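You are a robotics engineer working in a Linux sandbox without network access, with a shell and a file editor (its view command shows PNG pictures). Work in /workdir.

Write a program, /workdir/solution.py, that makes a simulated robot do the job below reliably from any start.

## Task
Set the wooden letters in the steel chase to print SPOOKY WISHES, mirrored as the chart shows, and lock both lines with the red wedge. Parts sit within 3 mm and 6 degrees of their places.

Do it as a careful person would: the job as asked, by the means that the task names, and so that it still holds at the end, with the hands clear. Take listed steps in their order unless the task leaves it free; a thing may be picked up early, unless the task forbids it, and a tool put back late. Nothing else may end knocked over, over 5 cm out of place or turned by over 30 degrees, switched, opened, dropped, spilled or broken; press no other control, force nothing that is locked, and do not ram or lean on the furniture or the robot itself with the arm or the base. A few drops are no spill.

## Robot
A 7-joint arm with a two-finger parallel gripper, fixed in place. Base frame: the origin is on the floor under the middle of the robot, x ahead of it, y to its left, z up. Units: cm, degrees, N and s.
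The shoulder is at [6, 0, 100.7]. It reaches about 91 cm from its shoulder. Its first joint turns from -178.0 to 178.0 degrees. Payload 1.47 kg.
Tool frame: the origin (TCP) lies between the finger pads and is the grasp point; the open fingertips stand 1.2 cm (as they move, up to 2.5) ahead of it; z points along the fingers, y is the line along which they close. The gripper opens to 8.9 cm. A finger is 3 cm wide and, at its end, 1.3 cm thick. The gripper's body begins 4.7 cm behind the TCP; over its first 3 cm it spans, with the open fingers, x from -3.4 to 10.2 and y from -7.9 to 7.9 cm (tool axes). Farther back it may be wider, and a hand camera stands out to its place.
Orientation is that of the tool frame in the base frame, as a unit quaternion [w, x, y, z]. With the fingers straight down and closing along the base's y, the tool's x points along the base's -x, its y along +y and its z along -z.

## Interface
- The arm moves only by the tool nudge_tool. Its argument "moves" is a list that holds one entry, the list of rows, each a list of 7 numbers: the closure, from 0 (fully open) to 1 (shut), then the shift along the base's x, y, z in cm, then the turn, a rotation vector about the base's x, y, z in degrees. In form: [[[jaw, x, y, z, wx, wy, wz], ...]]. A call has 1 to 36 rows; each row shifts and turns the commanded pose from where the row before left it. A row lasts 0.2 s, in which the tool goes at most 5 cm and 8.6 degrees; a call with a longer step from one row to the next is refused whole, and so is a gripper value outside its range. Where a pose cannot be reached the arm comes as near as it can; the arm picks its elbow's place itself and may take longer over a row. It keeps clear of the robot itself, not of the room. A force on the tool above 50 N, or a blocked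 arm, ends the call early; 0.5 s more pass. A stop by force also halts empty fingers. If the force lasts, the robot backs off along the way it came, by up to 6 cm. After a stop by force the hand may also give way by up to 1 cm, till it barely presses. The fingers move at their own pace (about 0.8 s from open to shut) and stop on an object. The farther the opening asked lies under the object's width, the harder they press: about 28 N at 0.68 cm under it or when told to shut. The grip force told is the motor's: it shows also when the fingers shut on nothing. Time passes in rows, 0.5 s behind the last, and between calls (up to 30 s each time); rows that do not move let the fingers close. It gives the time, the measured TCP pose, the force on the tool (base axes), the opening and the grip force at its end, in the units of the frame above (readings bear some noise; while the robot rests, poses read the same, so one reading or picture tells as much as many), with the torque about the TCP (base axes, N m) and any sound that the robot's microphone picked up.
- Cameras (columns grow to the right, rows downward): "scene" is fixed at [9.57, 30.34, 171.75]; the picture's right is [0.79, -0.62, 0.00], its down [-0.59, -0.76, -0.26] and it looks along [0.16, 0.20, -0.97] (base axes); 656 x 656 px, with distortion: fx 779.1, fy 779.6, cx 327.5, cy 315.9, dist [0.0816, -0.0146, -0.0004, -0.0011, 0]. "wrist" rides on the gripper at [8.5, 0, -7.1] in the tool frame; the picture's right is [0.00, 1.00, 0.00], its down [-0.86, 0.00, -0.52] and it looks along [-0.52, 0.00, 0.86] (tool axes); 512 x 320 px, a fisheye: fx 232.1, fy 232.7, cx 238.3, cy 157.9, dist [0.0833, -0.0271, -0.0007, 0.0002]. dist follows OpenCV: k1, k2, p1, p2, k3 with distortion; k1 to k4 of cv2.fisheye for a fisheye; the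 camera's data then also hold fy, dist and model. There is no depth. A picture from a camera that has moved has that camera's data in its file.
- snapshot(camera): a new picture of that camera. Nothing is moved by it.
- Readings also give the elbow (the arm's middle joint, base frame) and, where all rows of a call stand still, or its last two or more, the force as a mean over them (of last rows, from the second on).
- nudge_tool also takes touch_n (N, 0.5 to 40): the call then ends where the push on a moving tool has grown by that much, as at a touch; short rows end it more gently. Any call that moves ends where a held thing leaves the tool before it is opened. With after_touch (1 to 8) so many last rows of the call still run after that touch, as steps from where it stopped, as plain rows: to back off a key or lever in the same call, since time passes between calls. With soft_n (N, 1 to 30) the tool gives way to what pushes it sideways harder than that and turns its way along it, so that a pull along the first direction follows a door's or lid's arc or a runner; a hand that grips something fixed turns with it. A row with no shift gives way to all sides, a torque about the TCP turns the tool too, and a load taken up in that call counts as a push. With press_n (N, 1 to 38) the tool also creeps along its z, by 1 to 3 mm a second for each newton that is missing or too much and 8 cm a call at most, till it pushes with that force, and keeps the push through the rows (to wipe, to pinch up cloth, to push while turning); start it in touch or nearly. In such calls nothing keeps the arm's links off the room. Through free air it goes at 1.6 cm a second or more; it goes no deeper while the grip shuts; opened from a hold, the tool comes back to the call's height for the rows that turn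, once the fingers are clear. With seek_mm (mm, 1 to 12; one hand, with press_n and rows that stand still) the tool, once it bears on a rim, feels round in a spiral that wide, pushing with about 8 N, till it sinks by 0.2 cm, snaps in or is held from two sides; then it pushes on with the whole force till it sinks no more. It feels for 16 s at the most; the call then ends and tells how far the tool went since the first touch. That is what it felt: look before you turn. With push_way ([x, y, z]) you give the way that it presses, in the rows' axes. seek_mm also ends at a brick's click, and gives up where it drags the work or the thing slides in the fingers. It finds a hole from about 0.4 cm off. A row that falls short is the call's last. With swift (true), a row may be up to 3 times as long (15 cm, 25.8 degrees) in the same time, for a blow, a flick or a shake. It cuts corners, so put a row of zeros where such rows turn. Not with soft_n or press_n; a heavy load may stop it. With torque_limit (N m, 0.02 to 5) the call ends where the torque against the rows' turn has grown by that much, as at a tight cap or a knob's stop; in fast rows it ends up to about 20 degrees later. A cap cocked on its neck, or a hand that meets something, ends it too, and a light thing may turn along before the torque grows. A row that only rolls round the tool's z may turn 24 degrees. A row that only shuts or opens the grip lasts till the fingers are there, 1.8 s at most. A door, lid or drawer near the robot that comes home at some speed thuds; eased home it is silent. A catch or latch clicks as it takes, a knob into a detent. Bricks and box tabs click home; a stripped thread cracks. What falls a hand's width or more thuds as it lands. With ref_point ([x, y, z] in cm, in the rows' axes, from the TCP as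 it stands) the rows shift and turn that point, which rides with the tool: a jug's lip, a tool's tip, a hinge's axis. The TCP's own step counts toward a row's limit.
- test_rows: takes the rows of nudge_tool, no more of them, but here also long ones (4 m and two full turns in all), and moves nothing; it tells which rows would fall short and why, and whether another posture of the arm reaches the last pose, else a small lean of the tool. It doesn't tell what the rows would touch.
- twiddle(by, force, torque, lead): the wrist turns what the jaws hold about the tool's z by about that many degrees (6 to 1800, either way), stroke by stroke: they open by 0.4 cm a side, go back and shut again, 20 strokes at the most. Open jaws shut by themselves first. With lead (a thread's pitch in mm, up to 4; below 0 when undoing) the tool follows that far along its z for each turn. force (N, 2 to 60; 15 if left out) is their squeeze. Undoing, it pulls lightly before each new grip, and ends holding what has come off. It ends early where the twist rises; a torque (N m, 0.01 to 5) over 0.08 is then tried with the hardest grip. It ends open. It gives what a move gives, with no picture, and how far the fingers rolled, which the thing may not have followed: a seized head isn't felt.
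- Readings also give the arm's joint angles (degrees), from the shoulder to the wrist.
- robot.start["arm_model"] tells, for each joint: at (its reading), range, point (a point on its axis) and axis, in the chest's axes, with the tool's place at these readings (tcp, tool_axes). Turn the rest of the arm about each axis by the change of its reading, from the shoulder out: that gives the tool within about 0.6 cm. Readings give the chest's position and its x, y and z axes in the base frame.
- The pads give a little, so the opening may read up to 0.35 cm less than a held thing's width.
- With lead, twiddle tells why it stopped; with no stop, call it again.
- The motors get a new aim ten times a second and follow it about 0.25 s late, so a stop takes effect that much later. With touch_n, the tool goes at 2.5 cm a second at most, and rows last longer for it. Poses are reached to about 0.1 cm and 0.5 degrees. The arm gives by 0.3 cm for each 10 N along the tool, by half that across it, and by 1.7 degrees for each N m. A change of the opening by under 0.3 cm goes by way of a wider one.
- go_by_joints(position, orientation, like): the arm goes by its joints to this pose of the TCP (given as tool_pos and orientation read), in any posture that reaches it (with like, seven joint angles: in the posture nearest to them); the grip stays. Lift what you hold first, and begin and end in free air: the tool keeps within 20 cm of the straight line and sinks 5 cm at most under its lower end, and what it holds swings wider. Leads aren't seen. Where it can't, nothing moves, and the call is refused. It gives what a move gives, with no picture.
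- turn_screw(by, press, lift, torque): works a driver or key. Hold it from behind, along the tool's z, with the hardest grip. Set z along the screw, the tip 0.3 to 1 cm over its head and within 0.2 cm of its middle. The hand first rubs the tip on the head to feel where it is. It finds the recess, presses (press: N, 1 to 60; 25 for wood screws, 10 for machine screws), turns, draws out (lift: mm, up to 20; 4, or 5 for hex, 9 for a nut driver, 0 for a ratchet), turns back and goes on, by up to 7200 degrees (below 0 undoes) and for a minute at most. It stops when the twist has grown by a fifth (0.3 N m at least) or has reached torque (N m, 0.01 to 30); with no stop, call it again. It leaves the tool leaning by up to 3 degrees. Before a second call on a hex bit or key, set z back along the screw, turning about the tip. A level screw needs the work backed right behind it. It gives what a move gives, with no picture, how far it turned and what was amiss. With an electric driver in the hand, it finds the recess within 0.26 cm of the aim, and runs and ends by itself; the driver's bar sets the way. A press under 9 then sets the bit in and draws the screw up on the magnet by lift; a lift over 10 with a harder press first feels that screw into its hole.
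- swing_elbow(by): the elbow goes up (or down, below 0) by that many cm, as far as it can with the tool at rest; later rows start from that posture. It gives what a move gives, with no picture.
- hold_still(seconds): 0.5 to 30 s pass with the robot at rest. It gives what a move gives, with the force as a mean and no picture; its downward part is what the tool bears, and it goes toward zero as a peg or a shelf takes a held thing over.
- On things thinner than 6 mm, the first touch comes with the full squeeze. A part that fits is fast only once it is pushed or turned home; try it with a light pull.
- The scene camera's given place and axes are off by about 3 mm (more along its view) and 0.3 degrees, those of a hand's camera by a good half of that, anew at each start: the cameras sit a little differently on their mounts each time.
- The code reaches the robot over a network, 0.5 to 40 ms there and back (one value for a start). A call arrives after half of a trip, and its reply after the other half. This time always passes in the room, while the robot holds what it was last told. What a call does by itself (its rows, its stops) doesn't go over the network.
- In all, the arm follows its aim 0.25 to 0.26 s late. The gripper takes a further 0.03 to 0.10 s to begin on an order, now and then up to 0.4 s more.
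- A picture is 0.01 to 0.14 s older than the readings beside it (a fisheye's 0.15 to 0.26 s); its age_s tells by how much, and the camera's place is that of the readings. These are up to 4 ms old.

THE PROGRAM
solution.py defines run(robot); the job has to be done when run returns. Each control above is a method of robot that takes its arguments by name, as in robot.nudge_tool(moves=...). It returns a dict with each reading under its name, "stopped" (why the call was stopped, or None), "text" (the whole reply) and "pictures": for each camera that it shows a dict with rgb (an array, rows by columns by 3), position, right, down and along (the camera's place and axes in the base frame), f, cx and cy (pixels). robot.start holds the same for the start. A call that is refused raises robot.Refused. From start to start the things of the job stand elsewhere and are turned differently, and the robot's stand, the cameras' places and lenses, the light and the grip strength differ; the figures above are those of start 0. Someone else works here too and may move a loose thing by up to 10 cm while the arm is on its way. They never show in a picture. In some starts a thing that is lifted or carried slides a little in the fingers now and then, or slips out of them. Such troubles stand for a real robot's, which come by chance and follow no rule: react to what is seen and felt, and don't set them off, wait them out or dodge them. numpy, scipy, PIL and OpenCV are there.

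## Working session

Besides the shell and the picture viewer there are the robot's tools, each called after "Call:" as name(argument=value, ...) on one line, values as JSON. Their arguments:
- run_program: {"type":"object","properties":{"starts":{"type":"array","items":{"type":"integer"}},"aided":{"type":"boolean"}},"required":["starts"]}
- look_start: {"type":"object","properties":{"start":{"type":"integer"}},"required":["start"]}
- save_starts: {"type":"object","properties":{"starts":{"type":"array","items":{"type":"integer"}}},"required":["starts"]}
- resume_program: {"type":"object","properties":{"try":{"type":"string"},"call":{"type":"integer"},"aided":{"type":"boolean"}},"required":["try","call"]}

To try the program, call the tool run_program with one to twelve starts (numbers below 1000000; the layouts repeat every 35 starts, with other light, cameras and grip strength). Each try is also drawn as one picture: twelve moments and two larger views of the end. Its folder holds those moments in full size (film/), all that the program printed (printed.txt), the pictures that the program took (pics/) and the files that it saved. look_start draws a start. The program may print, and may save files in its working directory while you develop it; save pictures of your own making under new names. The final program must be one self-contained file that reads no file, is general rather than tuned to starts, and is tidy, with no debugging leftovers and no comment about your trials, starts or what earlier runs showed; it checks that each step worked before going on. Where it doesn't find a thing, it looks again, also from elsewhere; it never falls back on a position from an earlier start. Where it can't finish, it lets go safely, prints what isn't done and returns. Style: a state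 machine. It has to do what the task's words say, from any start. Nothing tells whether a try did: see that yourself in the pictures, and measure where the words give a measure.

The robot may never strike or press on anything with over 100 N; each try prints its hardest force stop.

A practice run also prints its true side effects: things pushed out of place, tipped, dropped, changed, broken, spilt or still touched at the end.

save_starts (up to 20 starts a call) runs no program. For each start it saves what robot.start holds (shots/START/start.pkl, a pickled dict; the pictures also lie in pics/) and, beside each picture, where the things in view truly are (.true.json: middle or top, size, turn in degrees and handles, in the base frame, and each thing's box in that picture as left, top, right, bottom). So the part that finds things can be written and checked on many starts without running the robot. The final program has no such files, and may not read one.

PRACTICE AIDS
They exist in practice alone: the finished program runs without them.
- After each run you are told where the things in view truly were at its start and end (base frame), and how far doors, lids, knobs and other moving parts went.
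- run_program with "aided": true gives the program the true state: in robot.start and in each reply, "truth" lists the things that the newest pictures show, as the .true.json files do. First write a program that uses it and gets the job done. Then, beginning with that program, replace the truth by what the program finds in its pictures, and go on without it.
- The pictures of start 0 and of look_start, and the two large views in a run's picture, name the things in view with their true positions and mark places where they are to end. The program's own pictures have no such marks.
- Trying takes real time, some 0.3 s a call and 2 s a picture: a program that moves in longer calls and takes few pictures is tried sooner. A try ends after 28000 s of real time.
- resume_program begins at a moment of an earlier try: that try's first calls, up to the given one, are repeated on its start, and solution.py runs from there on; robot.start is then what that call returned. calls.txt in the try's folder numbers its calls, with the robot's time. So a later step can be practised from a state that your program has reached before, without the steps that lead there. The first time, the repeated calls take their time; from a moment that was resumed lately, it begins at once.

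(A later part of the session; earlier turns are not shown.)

Call:
run_program(starts=[412,413,414,415,416,417,418,419,420,421,422,423])

```text
start 412: the program ran to its end; ended at 711 s after 407 calls; force stops 0; side effects: none; picture: runs/042_start412/film.png
truly, at the start (base frame, cm): letter s block middle [31.4, 37.6, 76.2], turned -74.0 degrees; letter p block middle [29.6, 46.0, 76.2], turned 174.0 degrees; letter o block middle [40.1, 47.3, 76.2], turned 11.0 degrees; letter o block middle [39.9, 25.0, 76.2], turned 82.0 degrees; letter k block middle [36.7, 35.3, 76.2], turned -137.0 degrees; letter y block middle [24.7, 50.3, 76.2], turned 118.0 degrees; letter w block middle [36.6, 43.5, 76.2], turned 167.0 degrees; letter i block middle [44.6, 50.6, 76.2], turned -6.0 degrees; letter s block middle [40.3, 57.0, 76.2], turned 112.0 degrees; letter h block middle [30.7, 52.1, 76.2], turned -37.0 degrees; letter e block middle [54.6, 42.1, 76.2], turned -133.0 degrees; letter s block middle [48.3, 31.3, 76.2], turned 140.0 degrees; locking wedge middle [48.2, 39.8, 77.0], turned 81.0 degrees
truly, at the end (base frame, cm): letter s block middle [15.3, 56.7, 76.7], turned -45.0 degrees; letter p block middle [20.4, 58.3, 76.7], turned -45.0 degrees; letter o block middle [19.0, 59.7, 76.7], turned 135.0 degrees; letter o block middle [17.5, 61.2, 76.7], turned 135.0 degrees; letter k block middle [16.0, 62.7, 76.7], turned -45.0 degrees; letter y block middle [14.5, 64.3, 76.7], turned -45.0 degrees; letter w block middle [17.9, 54.1, 76.7], turned -45.0 degrees; letter i block middle [16.4, 55.6, 76.7], turned 135.0 degrees; letter s block middle [11.1, 61.0, 76.7], turned -45.0 degrees; letter h block middle [13.8, 58.2,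 76.7], turned 135.0 degrees; letter e block middle [12.3, 59.7, 76.7], turned -45.0 degrees; letter s block middle [21.8, 57.0, 76.7], turned -45.0 degrees; locking wedge middle [11.5, 63.9, 77.5], turned 135.0 degrees; type chart middle [25.8, 68.7, 83.1], turned -44.0 degrees; pen pot middle [48.4, 60.5, 79.9], turned 135.0 degrees; mounted word stamp middle [38.7, 85.9, 76.1], turned 177.0 degrees
truly, parts that move: desk lamp switch slides from 0 (shut) to 2 (open) mm: -0 at the start, -0 to -0 on the way, -0 at the end
grasp: stopped in row 5: the held thing left the tool
SPOOKY WISHES is set and locked.

start 413: the program ran to its end; ended at 1191 s after 679 calls; force stops 0; side effects: none; picture: runs/042_start413/film.png
truly, at the start (base frame, cm): letter s block middle [38.9, 47.0, 76.2], turned 109.0 degrees; letter p block middle [34.5, 48.9, 76.2], turned 56.0 degrees; letter o block middle [40.2, 63.9, 76.2], turned 146.0 degrees; letter o block middle [29.5, 54.7, 76.2], turned -131.0 degrees; letter k block middle [38.6, 37.0, 76.2], turned 130.0 degrees; letter y block middle [56.6, 45.0, 76.2], turned 23.0 degrees; letter w block middle [36.5, 54.9, 76.2], turned 38.0 degrees; letter i block middle [44.5, 51.2, 76.2], turned 65.0 degrees; letter s block middle [28.2, 48.7, 76.2], turned 131.0 degrees; letter h block middle [46.3, 58.6, 76.2], turned -79.0 degrees; letter e block middle [30.9, 45.4, 76.2], turned 25.0 degrees; letter s block middle [45.7, 28.6, 76.2], turned -81.0 degrees; locking wedge middle [51.3, 50.0, 77.0], turned -128.0 degrees
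truly, at the end (base frame, cm): letter s block middle [25.3, 60.5, 76.7], turned -45.0 degrees; letter p block middle [24.0, 61.9, 76.7], turned -45.0 degrees; letter o block middle [21.1, 64.8, 76.7], turned 135.0 degrees; letter o block middle [22.6, 63.3, 76.7], turned -45.0 degrees; letter k block middle [19.5, 66.3, 76.7], turned -45.0 degrees; letter y block middle [18.0, 67.8, 76.7], turned -45.0 degrees; letter w block middle [21.5, 57.6, 76.7], turned -45.0 degrees; letter i block middle [20.0, 59.2, 76.7], turned -45.0 degrees; letter s block middle [18.9, 60.3, 76.7], turned -45.0 degrees; letter h block middle [17.4, 61.8, 76.7], turned -45.0 degrees; letter e block middle [15.8, 63.2, 76.7], turned -45.0 degrees; letter s block middle [14.6, 64.6, 76.7], turned -45.0 degrees; locking wedge middle [15.0, 67.5, 77.5], turned -45.0 degrees; type chart middle [26.3, 75.5, 83.1], turned -43.0 degrees; pen pot middle [52.0, 64.0, 79.9], turned 135.0 degrees; mounted word stamp middle [42.2, 89.4, 76.1], turned 177.0 degrees
truly, parts that move: desk lamp switch slides from 0 (shut) to 2 (open) mm: -0 at the start, -0 to -0 on the way, -0 at the end
bring: stopped in row 20: the held thing left the tool
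bring: stopped in row 11: the held thing left the tool
bring: stopped in row 23: the held thing left the tool
insert: stopped in row 7: the held thing left the tool
bring: stopped in row 14: the held thing left the tool
SPOOKY WISHES is set and locked.

start 414: the program ran to its end; ended at 722 s after 409 calls; force stops 0; side effects: none; picture: runs/042_start414/film.png
truly, at the start (base frame, cm): letter s block middle [25.6, 33.1, 76.2], turned 76.0 degrees; letter p block middle [29.1, 44.1, 76.2], turned 8.0 degrees; letter o block middle [37.7, 44.0, 76.2], turned 61.0 degrees; letter o block middle [39.1, 48.9, 76.2], turned -127.0 degrees; letter k block middle [31.1, 51.2, 76.2], turned -21.0 degrees; letter y block middle [33.8, 56.3, 76.2], turned 112.0 degrees; letter w block middle [44.1, 38.9, 76.2], turned 143.0 degrees; letter i block middle [25.4, 39.9, 76.2], turned 142.0 degrees; letter s block middle [14.3, 47.0, 76.2], turned -69.0 degrees; letter h block middle [23.8, 48.1, 76.2], turned -84.0 degrees; letter e block middle [27.3, 55.8, 76.2], turned 1.0 degrees; letter s block middle [36.2, 37.0, 76.2], turned -68.0 degrees; locking wedge middle [33.2, 28.2, 77.0], turned 41.0 degrees; pen pot middle [41.4, 60.5, 79.9], turned 135.0 degrees; type chart middle [16.6, 70.5, 83.1], turned -40.0 degrees
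truly, at the end (base frame, cm): letter s block middle [14.7, 57.0, 76.7], turned -45.0 degrees; letter p block middle [13.4, 58.3, 76.7], turned -45.0 degrees; letter o block middle [10.5, 61.2, 76.7], turned 135.0 degrees; letter o block middle [11.9, 59.7, 76.7], turned -45.0 degrees; letter k block middle [8.9, 62.8, 76.7], turned -45.0 degrees; letter y block middle [7.4, 64.3, 76.7], turned -45.0 degrees; letter w block middle [10.9, 54.1, 76.7], turned -45.0 degrees; letter i block middle [9.4, 55.7, 76.7], turned 135.0 degrees; letter s block middle [8.2, 56.7, 76.7], turned -45.0 degrees; letter h block middle [6.8, 58.2, 76.7], turned -45.0 degrees; letter e block middle [5.3, 59.7, 76.7], turned -45.0 degrees; letter s block middle [4.0, 61.0, 76.7], turned -45.0 degrees; locking wedge middle [4.4, 64.0, 77.5], turned 135.0 degrees; type chart middle [16.6, 70.5, 83.1], turned -40.0 degrees; pen pot middle [41.4, 60.5, 79.9], turned 135.0 degrees; eraser middle [46.0, 68.6, 75.6], turned 155.0 degrees
truly, parts that move: desk lamp switch slides from 0 (shut) to 2 (open) mm: -0 at the start, -0 to -0 on the way, -0 at the end
SPOOKY WISHES is set and locked.

start 415: the program ran to its end; ended at 752 s after 421 calls; force stops 0; side effects: none; picture: runs/042_start415/film.png
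truly, at the start (base frame, cm): letter s block middle [30.8, 38.0, 76.2], turned -84.0 degrees; letter p block middle [18.9, 48.4, 76.2], turned 149.0 degrees; letter o block middle [50.3, 42.9, 76.2], turned 117.0 degrees; letter o block middle [46.7, 28.8, 76.2], turned 43.0 degrees; letter k block middle [39.2, 36.3, 76.2], turned 34.0 degrees; letter y block middle [42.7, 55.6, 76.2], turned 81.0 degrees; letter w block middle [24.6, 44.9, 76.2], turned 165.0 degrees; letter i block middle [35.2, 31.5, 76.2], turned -108.0 degrees; letter s block middle [40.7, 27.8, 76.2], turned -170.0 degrees; letter h block middle [36.4, 53.7, 76.2], turned -59.0 degrees; letter e block middle [28.9, 51.7, 76.2], turned 106.0 degrees; letter s block middle [56.1, 39.5, 76.2], turned 36.0 degrees; locking wedge middle [33.8, 43.4, 77.0], turned -100.0 degrees; desk lamp middle [67.5, 59.7, 97.8], turned 135.0 degrees
truly, at the end (base frame, cm): letter s block middle [21.7, 57.0, 76.7], turned -45.0 degrees; letter p block middle [20.4, 58.3, 76.7], turned -45.0 degrees; letter o block middle [19.0, 59.7, 76.7], turned 135.0 degrees; letter o block middle [17.5, 61.2, 76.7], turned 135.0 degrees; letter k block middle [15.9, 62.7, 76.7], turned -45.0 degrees; letter y block middle [14.4, 64.4, 76.7], turned -45.0 degrees; letter w block middle [18.0, 54.1, 76.7], turned -45.0 degrees; letter i block middle [16.4, 55.6, 76.7], turned -45.0 degrees; letter s block middle [15.3, 56.8, 76.7], turned -45.0 degrees; letter h block middle [13.9, 58.2, 76.7], turned 135.0 degrees; letter e block middle [12.3, 59.7, 76.7], turned -45.0 degrees; letter s block middle [11.0, 61.1, 76.7], turned -46.0 degrees; locking wedge middle [11.3, 63.9, 77.5], turned -45.0 degrees; type chart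 middle [23.7, 71.0, 83.1], turned -50.0 degrees; pen pot middle [48.4, 60.5, 79.9], turned 135.0 degrees; swing lid middle [49.1, 81.0, 88.7], turned to 0.0 degrees (shut 0.0, open 80.0)
truly, parts that move: desk lamp switch slides from 0 (shut) to 2 (open) mm: -0 at the start, -0 to -0 on the way, -0 at the end; swing lid turns from 0 (shut) to 80 (open) degrees: 0 at the start, 0 to 0 on the way, 0 at the end
SPOOKY WISHES is set and locked.

start 416: the program ran to its end; ended at 875 s after 487 calls; force stops 0; side effects: none; picture: runs/042_start416/film.png
truly, at the start (base frame, cm): letter s block middle [46.3, 44.1, 76.2], turned 147.0 degrees; letter p block middle [29.8, 49.6, 76.2], turned 39.0 degrees; letter o block middle [39.0, 50.6, 76.2], turned -59.0 degrees; letter o block middle [46.4, 21.1, 76.2], turned 163.0 degrees; letter k block middle [37.4, 32.4, 76.2], turned -73.0 degrees; letter y block middle [41.6, 40.7, 76.2], turned 55.0 degrees; letter w block middle [56.6, 32.8, 76.2], turned -21.0 degrees; letter i block middle [30.3, 37.4, 76.2], turned -60.0 degrees; letter s block middle [44.5, 34.7, 76.2], turned -123.0 degrees; letter h block middle [40.7, 25.4, 76.2], turned -117.0 degrees; letter e block middle [47.5, 38.1, 76.2], turned -105.0 degrees; letter s block middle [36.6, 57.9, 76.2], turned -160.0 degrees; locking wedge middle [34.6, 44.1, 77.0], turned -152.0 degrees; type chart middle [22.2, 70.1, 83.1], turned -49.0 degrees
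truly, at the end (base frame, cm): letter s block middle [25.3, 53.5, 76.7], turned -45.0 degrees; letter p block middle [24.0, 54.8, 76.7], turned -44.0 degrees; letter o block middle [22.5, 56.2, 76.7], turned -44.0 degrees; letter o block middle [21.0, 57.7, 76.7], turned 136.0 degrees; letter k block middle [19.5, 59.2, 76.7], turned -44.0 degrees; letter y block middle [18.0, 60.8, 76.7], turned -44.0 degrees; letter w block middle [21.5, 50.5, 76.7], turned -45.0 degrees; letter i block middle [19.9, 52.1, 76.7], turned -45.0 degrees; letter s block middle [14.5, 57.5, 76.7], turned -45.0 degrees; letter h block middle [17.4, 54.7, 76.7], turned -45.0 degrees; letter e block middle [15.8, 56.2, 76.7], turned -45.0 degrees; letter s block middle [18.8, 53.2, 76.7], turned -45.0 degrees; locking wedge middle [14.9, 60.4, 77.5], turned -45.0 degrees; type chart middle [22.2, 70.1, 83.1], turned -49.0 degrees; pen pot middle [52.8, 57.2, 79.9], turned 131.0 degrees; mounted word stamp middle [42.2, 82.3, 76.1], turned 177.0 degrees
truly, parts that move: desk lamp switch slides from 0 (shut) to 2 (open) mm: -0 at the start, -0 to -0 on the way, -0 at the end; swing lid turns from 0 (shut) to 80 (open) degrees: 0 at the start, 0 to 0 on the way, 0 at the end
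grasp: stopped in row 5: the held thing left the tool
approach: S is not where it was seen
bring: there is no clear way for the hand
SPOOKY WISHES is set and locked.

start 417: the program ran to its end; ended at 856 s after 453 calls; force stops 0; side effects: none; picture: runs/042_start417/film.png
truly, at the start (base frame, cm): letter s block middle [80.4, 9.3, 76.2], turned -175.0 degrees; letter p block middle [61.4, 15.1, 76.2], turned -107.0 degrees; letter o block middle [64.2, 8.1, 76.2], turned -156.0 degrees; letter o block middle [75.1, -15.2, 76.2], turned -131.0 degrees; letter k block middle [61.0, -6.5, 76.2], turned 85.0 degrees; letter y block middle [77.8, -4.0, 76.2], turned 34.0 degrees; letter w block middle [72.6, -8.1, 76.2], turned 19.0 degrees; letter i block middle [69.8, -17.4, 76.2], turned -134.0 degrees; letter s block middle [63.5, 2.9, 76.2], turned 83.0 degrees; letter h block middle [70.2, -1.0, 76.2], turned 93.0 degrees; letter e block middle [59.3, 7.9, 76.2], turned 160.0 degrees; letter s block middle [72.7, 8.5, 76.2], turned 125.0 degrees; locking wedge middle [65.0, -13.5, 77.4], turned -90.0 degrees
truly, at the end (base frame, cm): letter s block middle [60.9, 30.5, 76.7], turned -90.0 degrees; letter p block middle [65.6, 21.8, 76.7], turned -90.0 degrees; letter o block middle [65.7, 23.8, 76.7], turned 90.0 degrees; letter o block middle [65.7, 25.9, 76.7], turned -90.0 degrees; letter k block middle [65.7, 28.1, 76.7], turned -91.0 degrees; letter y block middle [65.7, 30.3, 76.7], turned -91.0 degrees; letter w block middle [61.0, 20.6, 76.7], turned -90.0 degrees; letter i block middle [61.0, 22.8, 76.7], turned -90.0 degrees; letter s block middle [65.6, 19.9, 76.7], turned -90.0 degrees; letter h block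 middle [60.9, 26.4, 76.7], turned 90.0 degrees; letter e block middle [60.9, 28.5, 76.7], turned -90.0 degrees; letter s block middle [61.0, 24.3, 76.7], turned -90.0 degrees; locking wedge middle [63.3, 32.2, 77.5], turned 90.0 degrees; type chart middle [77.7, 26.4, 83.1], turned -116.0 degrees; pen pot middle [87.0, 3.5, 79.9], turned 90.0 degrees; mounted word stamp middle [98.1, 28.4, 76.1], turned 132.0 degrees
truly, parts that move: desk lamp switch slides from 0 (shut) to 2 (open) mm: -0 at the start, -0 to -0 on the way, -0 at the end
bring: stopped in row 9: the held thing left the tool
bring: stopped in row 10: the held thing left the tool
SPOOKY WISHES is set and locked.

start 418: the program ran to its end; ended at 718 s after 440 calls; force stops 0; side effects: none; picture: runs/042_start418/film.png
truly, at the start (base frame, cm): letter s block middle [43.5, 31.8, 76.2], turned -11.0 degrees; letter p block middle [46.4, 37.9, 76.2], turned 114.0 degrees; letter o block middle [37.5, 49.1, 76.2], turned -120.0 degrees; letter o block middle [52.9, 27.7, 76.2], turned 9.0 degrees; letter k block middle [32.3, 51.1, 76.2], turned 92.0 degrees; letter y block middle [25.2, 48.7, 76.2], turned -123.0 degrees; letter w block middle [48.4, 24.7, 76.2], turned -29.0 degrees; letter i block middle [44.3, 47.7, 76.2], turned -37.0 degrees; letter s block middle [50.4, 49.5, 76.2], turned -9.0 degrees; letter h block middle [35.6, 39.3, 76.2], turned 178.0 degrees; letter e block middle [61.7, 38.7, 76.2], turned 32.0 degrees; letter s block middle [48.2, 44.0, 76.2], turned -158.0 degrees; locking wedge middle [52.0, 32.9, 77.4], turned -45.0 degrees; type chart middle [31.0, 72.5, 83.1], turned -39.0 degrees; pen pot middle [55.5, 60.5, 79.9], turned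 135.0 degrees
truly, at the end (base frame, cm): letter s block middle [28.8, 57.0, 76.7], turned -45.0 degrees; letter p block middle [27.5, 58.3, 76.7], turned -45.0 degrees; letter o block middle [26.1, 59.7, 76.7], turned -45.0 degrees; letter o block middle [24.6, 61.2, 76.7], turned 135.0 degrees; letter k block middle [23.0, 62.8, 76.7], turned -45.0 degrees; letter y block middle [21.5, 64.2, 76.7], turned -45.0 degrees; letter w block middle [25.0, 54.1, 76.7], turned -45.0 degrees; letter i block middle [23.5, 55.6, 76.7], turned -45.0 degrees; letter s block middle [18.1, 61.0, 76.7], turned -45.0 degrees; letter h block middle [20.9, 58.2, 76.7], turned -45.0 degrees; letter e block middle [19.4, 59.7, 76.7], turned -46.0 degrees; letter s block middle [22.4, 56.7, 76.7], turned -45.0 degrees; locking wedge middle [18.5, 63.9, 77.5], turned -45.0 degrees; type chart middle [31.0, 72.5, 83.1], turned -39.0 degrees; pen pot middle [55.5, 60.5, 79.9], turned 135.0 degrees; mounted word stamp middle [45.8, 85.9, 76.1], turned 177.0 degrees
truly, parts that move: desk lamp switch slides from 0 (shut) to 2 (open) mm: -0 at the start, -0 to -0 on the way, -0 at the end; swing lid turns from 0 (shut) to 80 (open) degrees: 0 at the start, 0 to 0 on the way, 0 at the end
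insert: O has slipped
SPOOKY WISHES is set and locked.

start 419: the program ran to its end; ended at 1001 s after 569 calls; force stops 0; side effects: none; picture: runs/042_start419/film.png
truly, at the start (base frame, cm): letter s block middle [44.0, 52.6, 76.2], turned 75.0 degrees; letter p block middle [50.0, 48.6, 76.2], turned -111.0 degrees; letter o block middle [38.0, 55.9, 76.2], turned -105.0 degrees; letter o block middle [37.9, 44.1, 76.2], turned 147.0 degrees; letter k block middle [48.8, 25.8, 76.2], turned 144.0 degrees; letter y block middle [42.3, 61.9, 76.2], turned -161.0 degrees; letter w block middle [29.7, 48.6, 76.2], turned 138.0 degrees; letter i block middle [57.9, 36.6, 76.2], turned 35.0 degrees; letter s block middle [44.9, 32.9, 76.2], turned -107.0 degrees; letter h block middle [58.9, 44.3, 76.2], turned 26.0 degrees; letter e block middle [44.2, 38.7, 76.2], turned -50.0 degrees; letter s block middle [42.6, 46.1, 76.2], turned 78.0 degrees; locking wedge middle [50.6, 41.5, 77.0], turned 52.0 degrees; type chart middle [22.4, 75.1, 83.1], turned -38.0 degrees
truly, at the end (base frame, cm): letter s block middle [22.4, 56.7, 76.7], turned -45.0 degrees; letter p block middle [27.5, 58.3, 76.7], turned -45.0 degrees; letter o block middle [26.0, 59.7, 76.7], turned -45.0 degrees; letter o block middle [24.6, 61.2, 76.7], turned -45.0 degrees; letter k block middle [23.0, 62.8, 76.7], turned -45.0 degrees; letter y block middle [21.5, 64.3, 76.7], turned -45.0 degrees; letter w block middle [25.0, 54.1, 76.7], turned -45.0 degrees; letter i block middle [23.5, 55.6, 76.7], turned 135.0 degrees; letter s block middle [18.1, 61.0, 76.7], turned -45.0 degrees; letter h block middle [20.9, 58.2, 76.7], turned -45.0 degrees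; letter e block middle [19.4, 59.7, 76.7], turned -45.0 degrees; letter s block middle [28.8, 56.9, 76.7], turned -45.0 degrees; locking wedge middle [18.5, 64.0, 77.5], turned -45.0 degrees; type chart middle [22.4, 75.1, 83.1], turned -38.0 degrees; pen pot middle [55.5, 60.5, 79.9], turned 135.0 degrees; mounted word stamp middle [45.8, 85.9, 76.1], turned 177.0 degrees
truly, parts that move: desk lamp switch slides from 0 (shut) to 2 (open) mm: -0 at the start, -0 to -0 on the way, -0 at the end
bring: stopped in row 36: the held thing left the tool
bring: stopped in row 1: the held thing left the tool
bring: stopped in row 23: the held thing left the tool
bring: stopped in row 17: the held thing left the tool
SPOOKY WISHES is set and locked.

start 420: the program ran to its end; ended at 795 s after 463 calls; force stops 0; side effects: none; picture: runs/042_start420/film.png
truly, at the start (base frame, cm): letter s block middle [32.0, 42.9, 76.2], turned 135.0 degrees; letter p block middle [39.2, 52.6, 76.2], turned 106.0 degrees; letter o block middle [37.9, 64.2, 76.2], turned -40.0 degrees; letter o block middle [37.2, 40.9, 76.2], turned -156.0 degrees; letter k block middle [36.4, 56.6, 76.2], turned 55.0 degrees; letter y block middle [21.0, 52.9, 76.2], turned 39.0 degrees; letter w block middle [53.0, 49.0, 76.2], turned 176.0 degrees; letter i block middle [35.3, 68.5, 76.2], turned 122.0 degrees; letter s block middle [22.5, 58.1, 76.2], turned 51.0 degrees; letter h block middle [28.0, 56.5, 76.2], turned 158.0 degrees; letter e block middle [32.7, 61.2, 76.2], turned 66.0 degrees; letter s block middle [30.0, 49.5, 76.2], turned 74.0 degrees; locking wedge middle [44.2, 48.1, 77.0], turned 93.0 degrees
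truly, at the end (base frame, cm): letter s block middle [11.0, 68.1, 76.7], turned -45.0 degrees; letter p block middle [20.4, 65.3, 76.7], turned -45.0 degrees; letter o block middle [19.0, 66.8, 76.7], turned -45.0 degrees; letter o block middle [17.5, 68.3, 76.7], turned 135.0 degrees; letter k block middle [16.0, 69.8, 76.7], turned -45.0 degrees; letter y block middle [14.5, 71.4, 76.7], turned -45.0 degrees; letter w block middle [18.0, 61.2, 76.7], turned -45.0 degrees; letter i block middle [16.4, 62.7, 76.7], turned 135.0 degrees; letter s block middle [15.3, 63.8, 76.7], turned -45.0 degrees; letter h block middle [13.8, 65.3, 76.7], turned 135.0 degrees; letter e block middle [12.3, 66.8, 76.7], turned -45.0 degrees; letter s block middle [21.7, 64.0, 76.7], turned -45.0 degrees; locking wedge middle [11.4, 71.0, 77.5], turned 135.0 degrees; type chart middle [20.7, 79.4, 83.1], turned -35.0 degrees; pen pot middle [48.4, 67.5, 79.9], turned 135.0 degrees; eraser middle [53.0, 75.7, 75.6], turned 155.0 degrees
truly, parts that move: desk lamp switch slides from 0 (shut) to 2 (open) mm: -0 at the start, -0 to -0 on the way, -0 at the end
study: S is not where it was seen
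SPOOKY WISHES is set and locked.

start 421: the program ran to its end; ended at 603 s after 382 calls; force stops 0; side effects: none; picture: runs/042_start421/film.png
truly, at the start (base frame, cm): letter s block middle [66.2, 36.9, 76.2], turned -122.0 degrees; letter p block middle [40.5, 42.7, 76.2], turned -87.0 degrees; letter o block middle [50.9, 48.8, 76.2], turned 150.0 degrees; letter o block middle [57.6, 46.9, 76.2], turned 147.0 degrees; letter k block middle [46.8, 32.3, 76.2], turned -120.0 degrees; letter y block middle [46.7, 60.6, 76.2], turned -7.0 degrees; letter w block middle [44.9, 53.0, 76.2], turned 3.0 degrees; letter i block middle [44.4, 37.9, 76.2], turned 174.0 degrees; letter s block middle [55.7, 54.9, 76.2], turned 50.0 degrees; letter h block middle [47.0, 44.1, 76.2], turned 8.0 degrees; letter e block middle [50.8, 37.3, 76.2], turned 40.0 degrees; letter s block middle [62.6, 48.6, 76.2], turned 51.0 degrees; locking wedge middle [57.4, 40.9, 77.0], turned -50.0 degrees; pen pot middle [62.6, 60.5, 79.9], turned 135.0 degrees
truly, at the end (base frame, cm): letter s block middle [35.9, 56.9, 76.7], turned -45.0 degrees; letter p block middle [34.6, 58.3, 76.7], turned -45.0 degrees; letter o block middle [33.1, 59.7, 76.7], turned -45.0 degrees; letter o block middle [31.6, 61.2, 76.7], turned -45.0 degrees; letter k block middle [30.1, 62.8, 76.7], turned -45.0 degrees; letter y block middle [28.5, 64.3, 76.7], turned -45.0 degrees; letter w block middle [32.1, 54.1, 76.7], turned -45.0 degrees; letter i block middle [30.6, 55.7, 76.7], turned -44.0 degrees; letter s block middle [29.4, 56.7, 76.7], turned -44.0 degrees; letter h block middle [27.9, 58.2, 76.7], turned 136.0 degrees; letter e block middle [26.4, 59.7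, 76.7], turned -44.0 degrees; letter s block middle [25.1, 61.1, 76.7], turned -44.0 degrees; locking wedge middle [25.6, 64.0, 77.5], turned 135.0 degrees; type chart middle [30.3, 74.7, 83.1], turned -39.0 degrees; pen pot middle [62.6, 60.5, 79.9], turned 135.0 degrees; mounted word stamp middle [52.9, 85.9, 76.1], turned 177.0 degrees
truly, parts that move: desk lamp switch slides from 0 (shut) to 2 (open) mm: -0 at the start, -0 to -0 on the way, -0 at the end
SPOOKY WISHES is set and locked.

start 422: the program ran to its end; ended at 654 s after 395 calls; force stops 0; side effects: none; picture: runs/042_start422/film.png
truly, at the start (base frame, cm): letter s block middle [47.8, 33.7, 76.2], turned -12.0 degrees; letter p block middle [49.2, 63.3, 76.2], turned -38.0 degrees; letter o block middle [43.7, 55.0, 76.2], turned 166.0 degrees; letter o block middle [60.9, 47.4, 76.2], turned 54.0 degrees; letter k block middle [41.3, 45.0, 76.2], turned 68.0 degrees; letter y block middle [51.2, 38.5, 76.2], turned 143.0 degrees; letter w block middle [46.0, 42.3, 76.2], turned -53.0 degrees; letter i block middle [37.3, 61.0, 76.2], turned -52.0 degrees; letter s block middle [38.9, 53.0, 76.2], turned -127.0 degrees; letter h block middle [35.0, 50.6, 76.2], turned -99.0 degrees; letter e block middle [54.6, 48.4, 76.2], turned 156.0 degrees; letter s block middle [54.9, 42.6, 76.2], turned -37.0 degrees; locking wedge middle [55.5, 36.4, 77.4], turned -45.0 degrees; pen pot middle [59.0, 64.0, 79.9], turned 135.0 degrees
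truly, at the end (base frame, cm): letter s block middle [21.7, 64.6, 76.7], turned -45.0 degrees; letter p block middle [31.0, 61.8, 76.7], turned -45.0 degrees; letter o block middle [29.6, 63.3, 76.7], turned -45.0 degrees; letter o block middle [28.1, 64.8, 76.7], turned 135.0 degrees; letter k block middle [26.5, 66.2, 76.7], turned -45.0 degrees; letter y block middle [25.1, 67.8, 76.7], turned -45.0 degrees; letter w block middle [28.6, 57.6, 76.7], turned -45.0 degrees; letter i block middle [27.0, 59.2, 76.7], turned 135.0 degrees; letter s block middle [25.9, 60.3, 76.7], turned -45.0 degrees; letter h block middle [24.5, 61.8, 76.7], turned -45.0 degrees; letter e block middle [22.9, 63.2, 76.7], turned -45.0 degrees; letter s block middle [32.3, 60.5, 76.7], turned -45.0 degrees; locking wedge middle [22.1, 67.4, 77.5], turned 135.0 degrees; type chart middle [35.5, 74.0, 83.1], turned -43.0 degrees; pen pot middle [59.0, 64.0, 79.9], turned 135.0 degrees; mounted word stamp middle [49.3, 89.4, 76.1], turned 177.0 degrees
truly, parts that move: desk lamp switch slides from 0 (shut) to 2 (open) mm: -0 at the start, -0 to -0 on the way, -0 at the end; swing lid turns from 0 (shut) to 80 (open) degrees: 0 at the start, 0 to 0 on the way, 0 at the end
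SPOOKY WISHES is set and locked.

start 423: the program ran to its end; ended at 750 s after 438 calls; force stops 0; side effects: none; picture: runs/042_start423/film.png
truly, at the start (base frame, cm): letter s block middle [66.2, 10.1, 76.2], turned 140.0 degrees; letter p block middle [45.8, 25.9, 76.2], turned -8.0 degrees; letter o block middle [67.9, 15.2, 76.2], turned 83.0 degrees; letter o block middle [48.3, 34.8, 76.2], turned 88.0 degrees; letter k block middle [48.4, 11.2, 76.2], turned 127.0 degrees; letter y block middle [55.2, 29.3, 76.2], turned -4.0 degrees; letter w block middle [59.7, 20.0, 76.2], turned 134.0 degrees; letter i block middle [61.0, 14.5, 76.2], turned 69.0 degrees; letter s block middle [48.4, 20.8, 76.2], turned -87.0 degrees; letter h block middle [67.2, 28.3, 76.2], turned -151.0 degrees; letter e block middle [60.4, 28.3, 76.2], turned 42.0 degrees; letter s block middle [66.7, 21.3, 76.2], turned -120.0 degrees; locking wedge middle [65.5, 3.5, 77.0], turned 133.0 degrees; type chart middle [68.4, 51.6, 83.1], turned -81.0 degrees
truly, at the end (base frame, cm): letter s block middle [55.6, 39.9, 76.7], turned -90.0 degrees; letter p block middle [55.6, 41.8, 76.7], turned -90.0 degrees; letter o block middle [55.7, 45.9, 76.7], turned 90.0 degrees; letter o block middle [55.6, 43.8, 76.7], turned 90.0 degrees; letter k block middle [55.7, 48.1, 76.7], turned -90.0 degrees; letter y block middle [55.6, 50.2, 76.7], turned -90.0 degrees; letter w block middle [51.0, 40.6, 76.7], turned -90.0 degrees; letter i block middle [50.9, 42.8, 76.7], turned -90.0 degrees; letter s block middle [50.9, 44.3, 76.7], turned -90.0 degrees; letter h block middle [51.0, 46.4, 76.7], turned 90.0 degrees; letter e block middle [50.9,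 48.5, 76.7], turned -90.0 degrees; letter s block middle [50.9, 50.4, 76.7], turned -90.0 degrees; locking wedge middle [53.3, 52.1, 77.5], turned -90.0 degrees; type chart middle [68.4, 51.6, 83.1], turned -81.0 degrees; pen pot middle [77.0, 23.5, 79.9], turned 90.0 degrees; mounted word stamp middle [88.1, 48.4, 76.1], turned 132.0 degrees
truly, parts that move: desk lamp switch slides from 0 (shut) to 2 (open) mm: -0 at the start, -0 to -0 on the way, -0 at the end; swing lid turns from 0 (shut) to 80 (open) degrees: 0 at the start, 0 to 0 on the way, 0 at the end
bring: stopped in row 10: the held thing left the tool
SPOOKY WISHES is set and locked.
```

```bash
cd /workdir && cmp solution.py solution_final_v2.py && echo same; wc -l solution.py; ls
```

```text
same
2053 solution.py
__pycache__
a.txt
a1.txt
a2.txt
b.txt
blk0.pkl
build.sh
c.txt
cam.py
chk.pkl
d.txt
e.txt
e0.txt
e1.py
e1.txt
ed.py
exp
f1.py
f2.py
f3.py
f4.py
f5.py
f6.py
final.py
fitgeo.py
fix010.pkl
g2.py
g3.py
gly0.pkl
gridfit.py
held.py
ins.py
lay.py
lg.sh
lib0.py
m.png
mkglyph.py
mkstate.py
mont.py
mount010.pkl
pics
ref0.pkl
runs
seat.pkl
shots
show.sh
solution.py
solution_final_v1.py
solution_final_v2.py
src
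src_015
src_019
src_022
src_024
src_026
src_034
src_038
src_040
src_041
stand0.pkl
stand1.pkl
start0
t.py
t1.py
t10.py
t11.py
t12.py
t13.py
t14.py
t15.py
t16.py
t17.py
t18.py
t19.py
t2.py
t20.py
t21.py
t3.py
t30.py
t31.py
t32.py
t33.py
t34.py
t4.py
t40.py
t41.py
t42.py
t43.py
t44.py
t45.py
t46.py
t47.py
t48.py
t49.py
t5.py
t50.py
t51.py
t52.py
t53.py
t54.py
t55.py
t56.py
t57.py
t58.py
t59.py
t6.py
t60.py
t7.py
t8.py
t9.py
tp.pkl
tv.py
v
vm.py
vp.py
vv.py
world010.pkl
worlds.pkl
```

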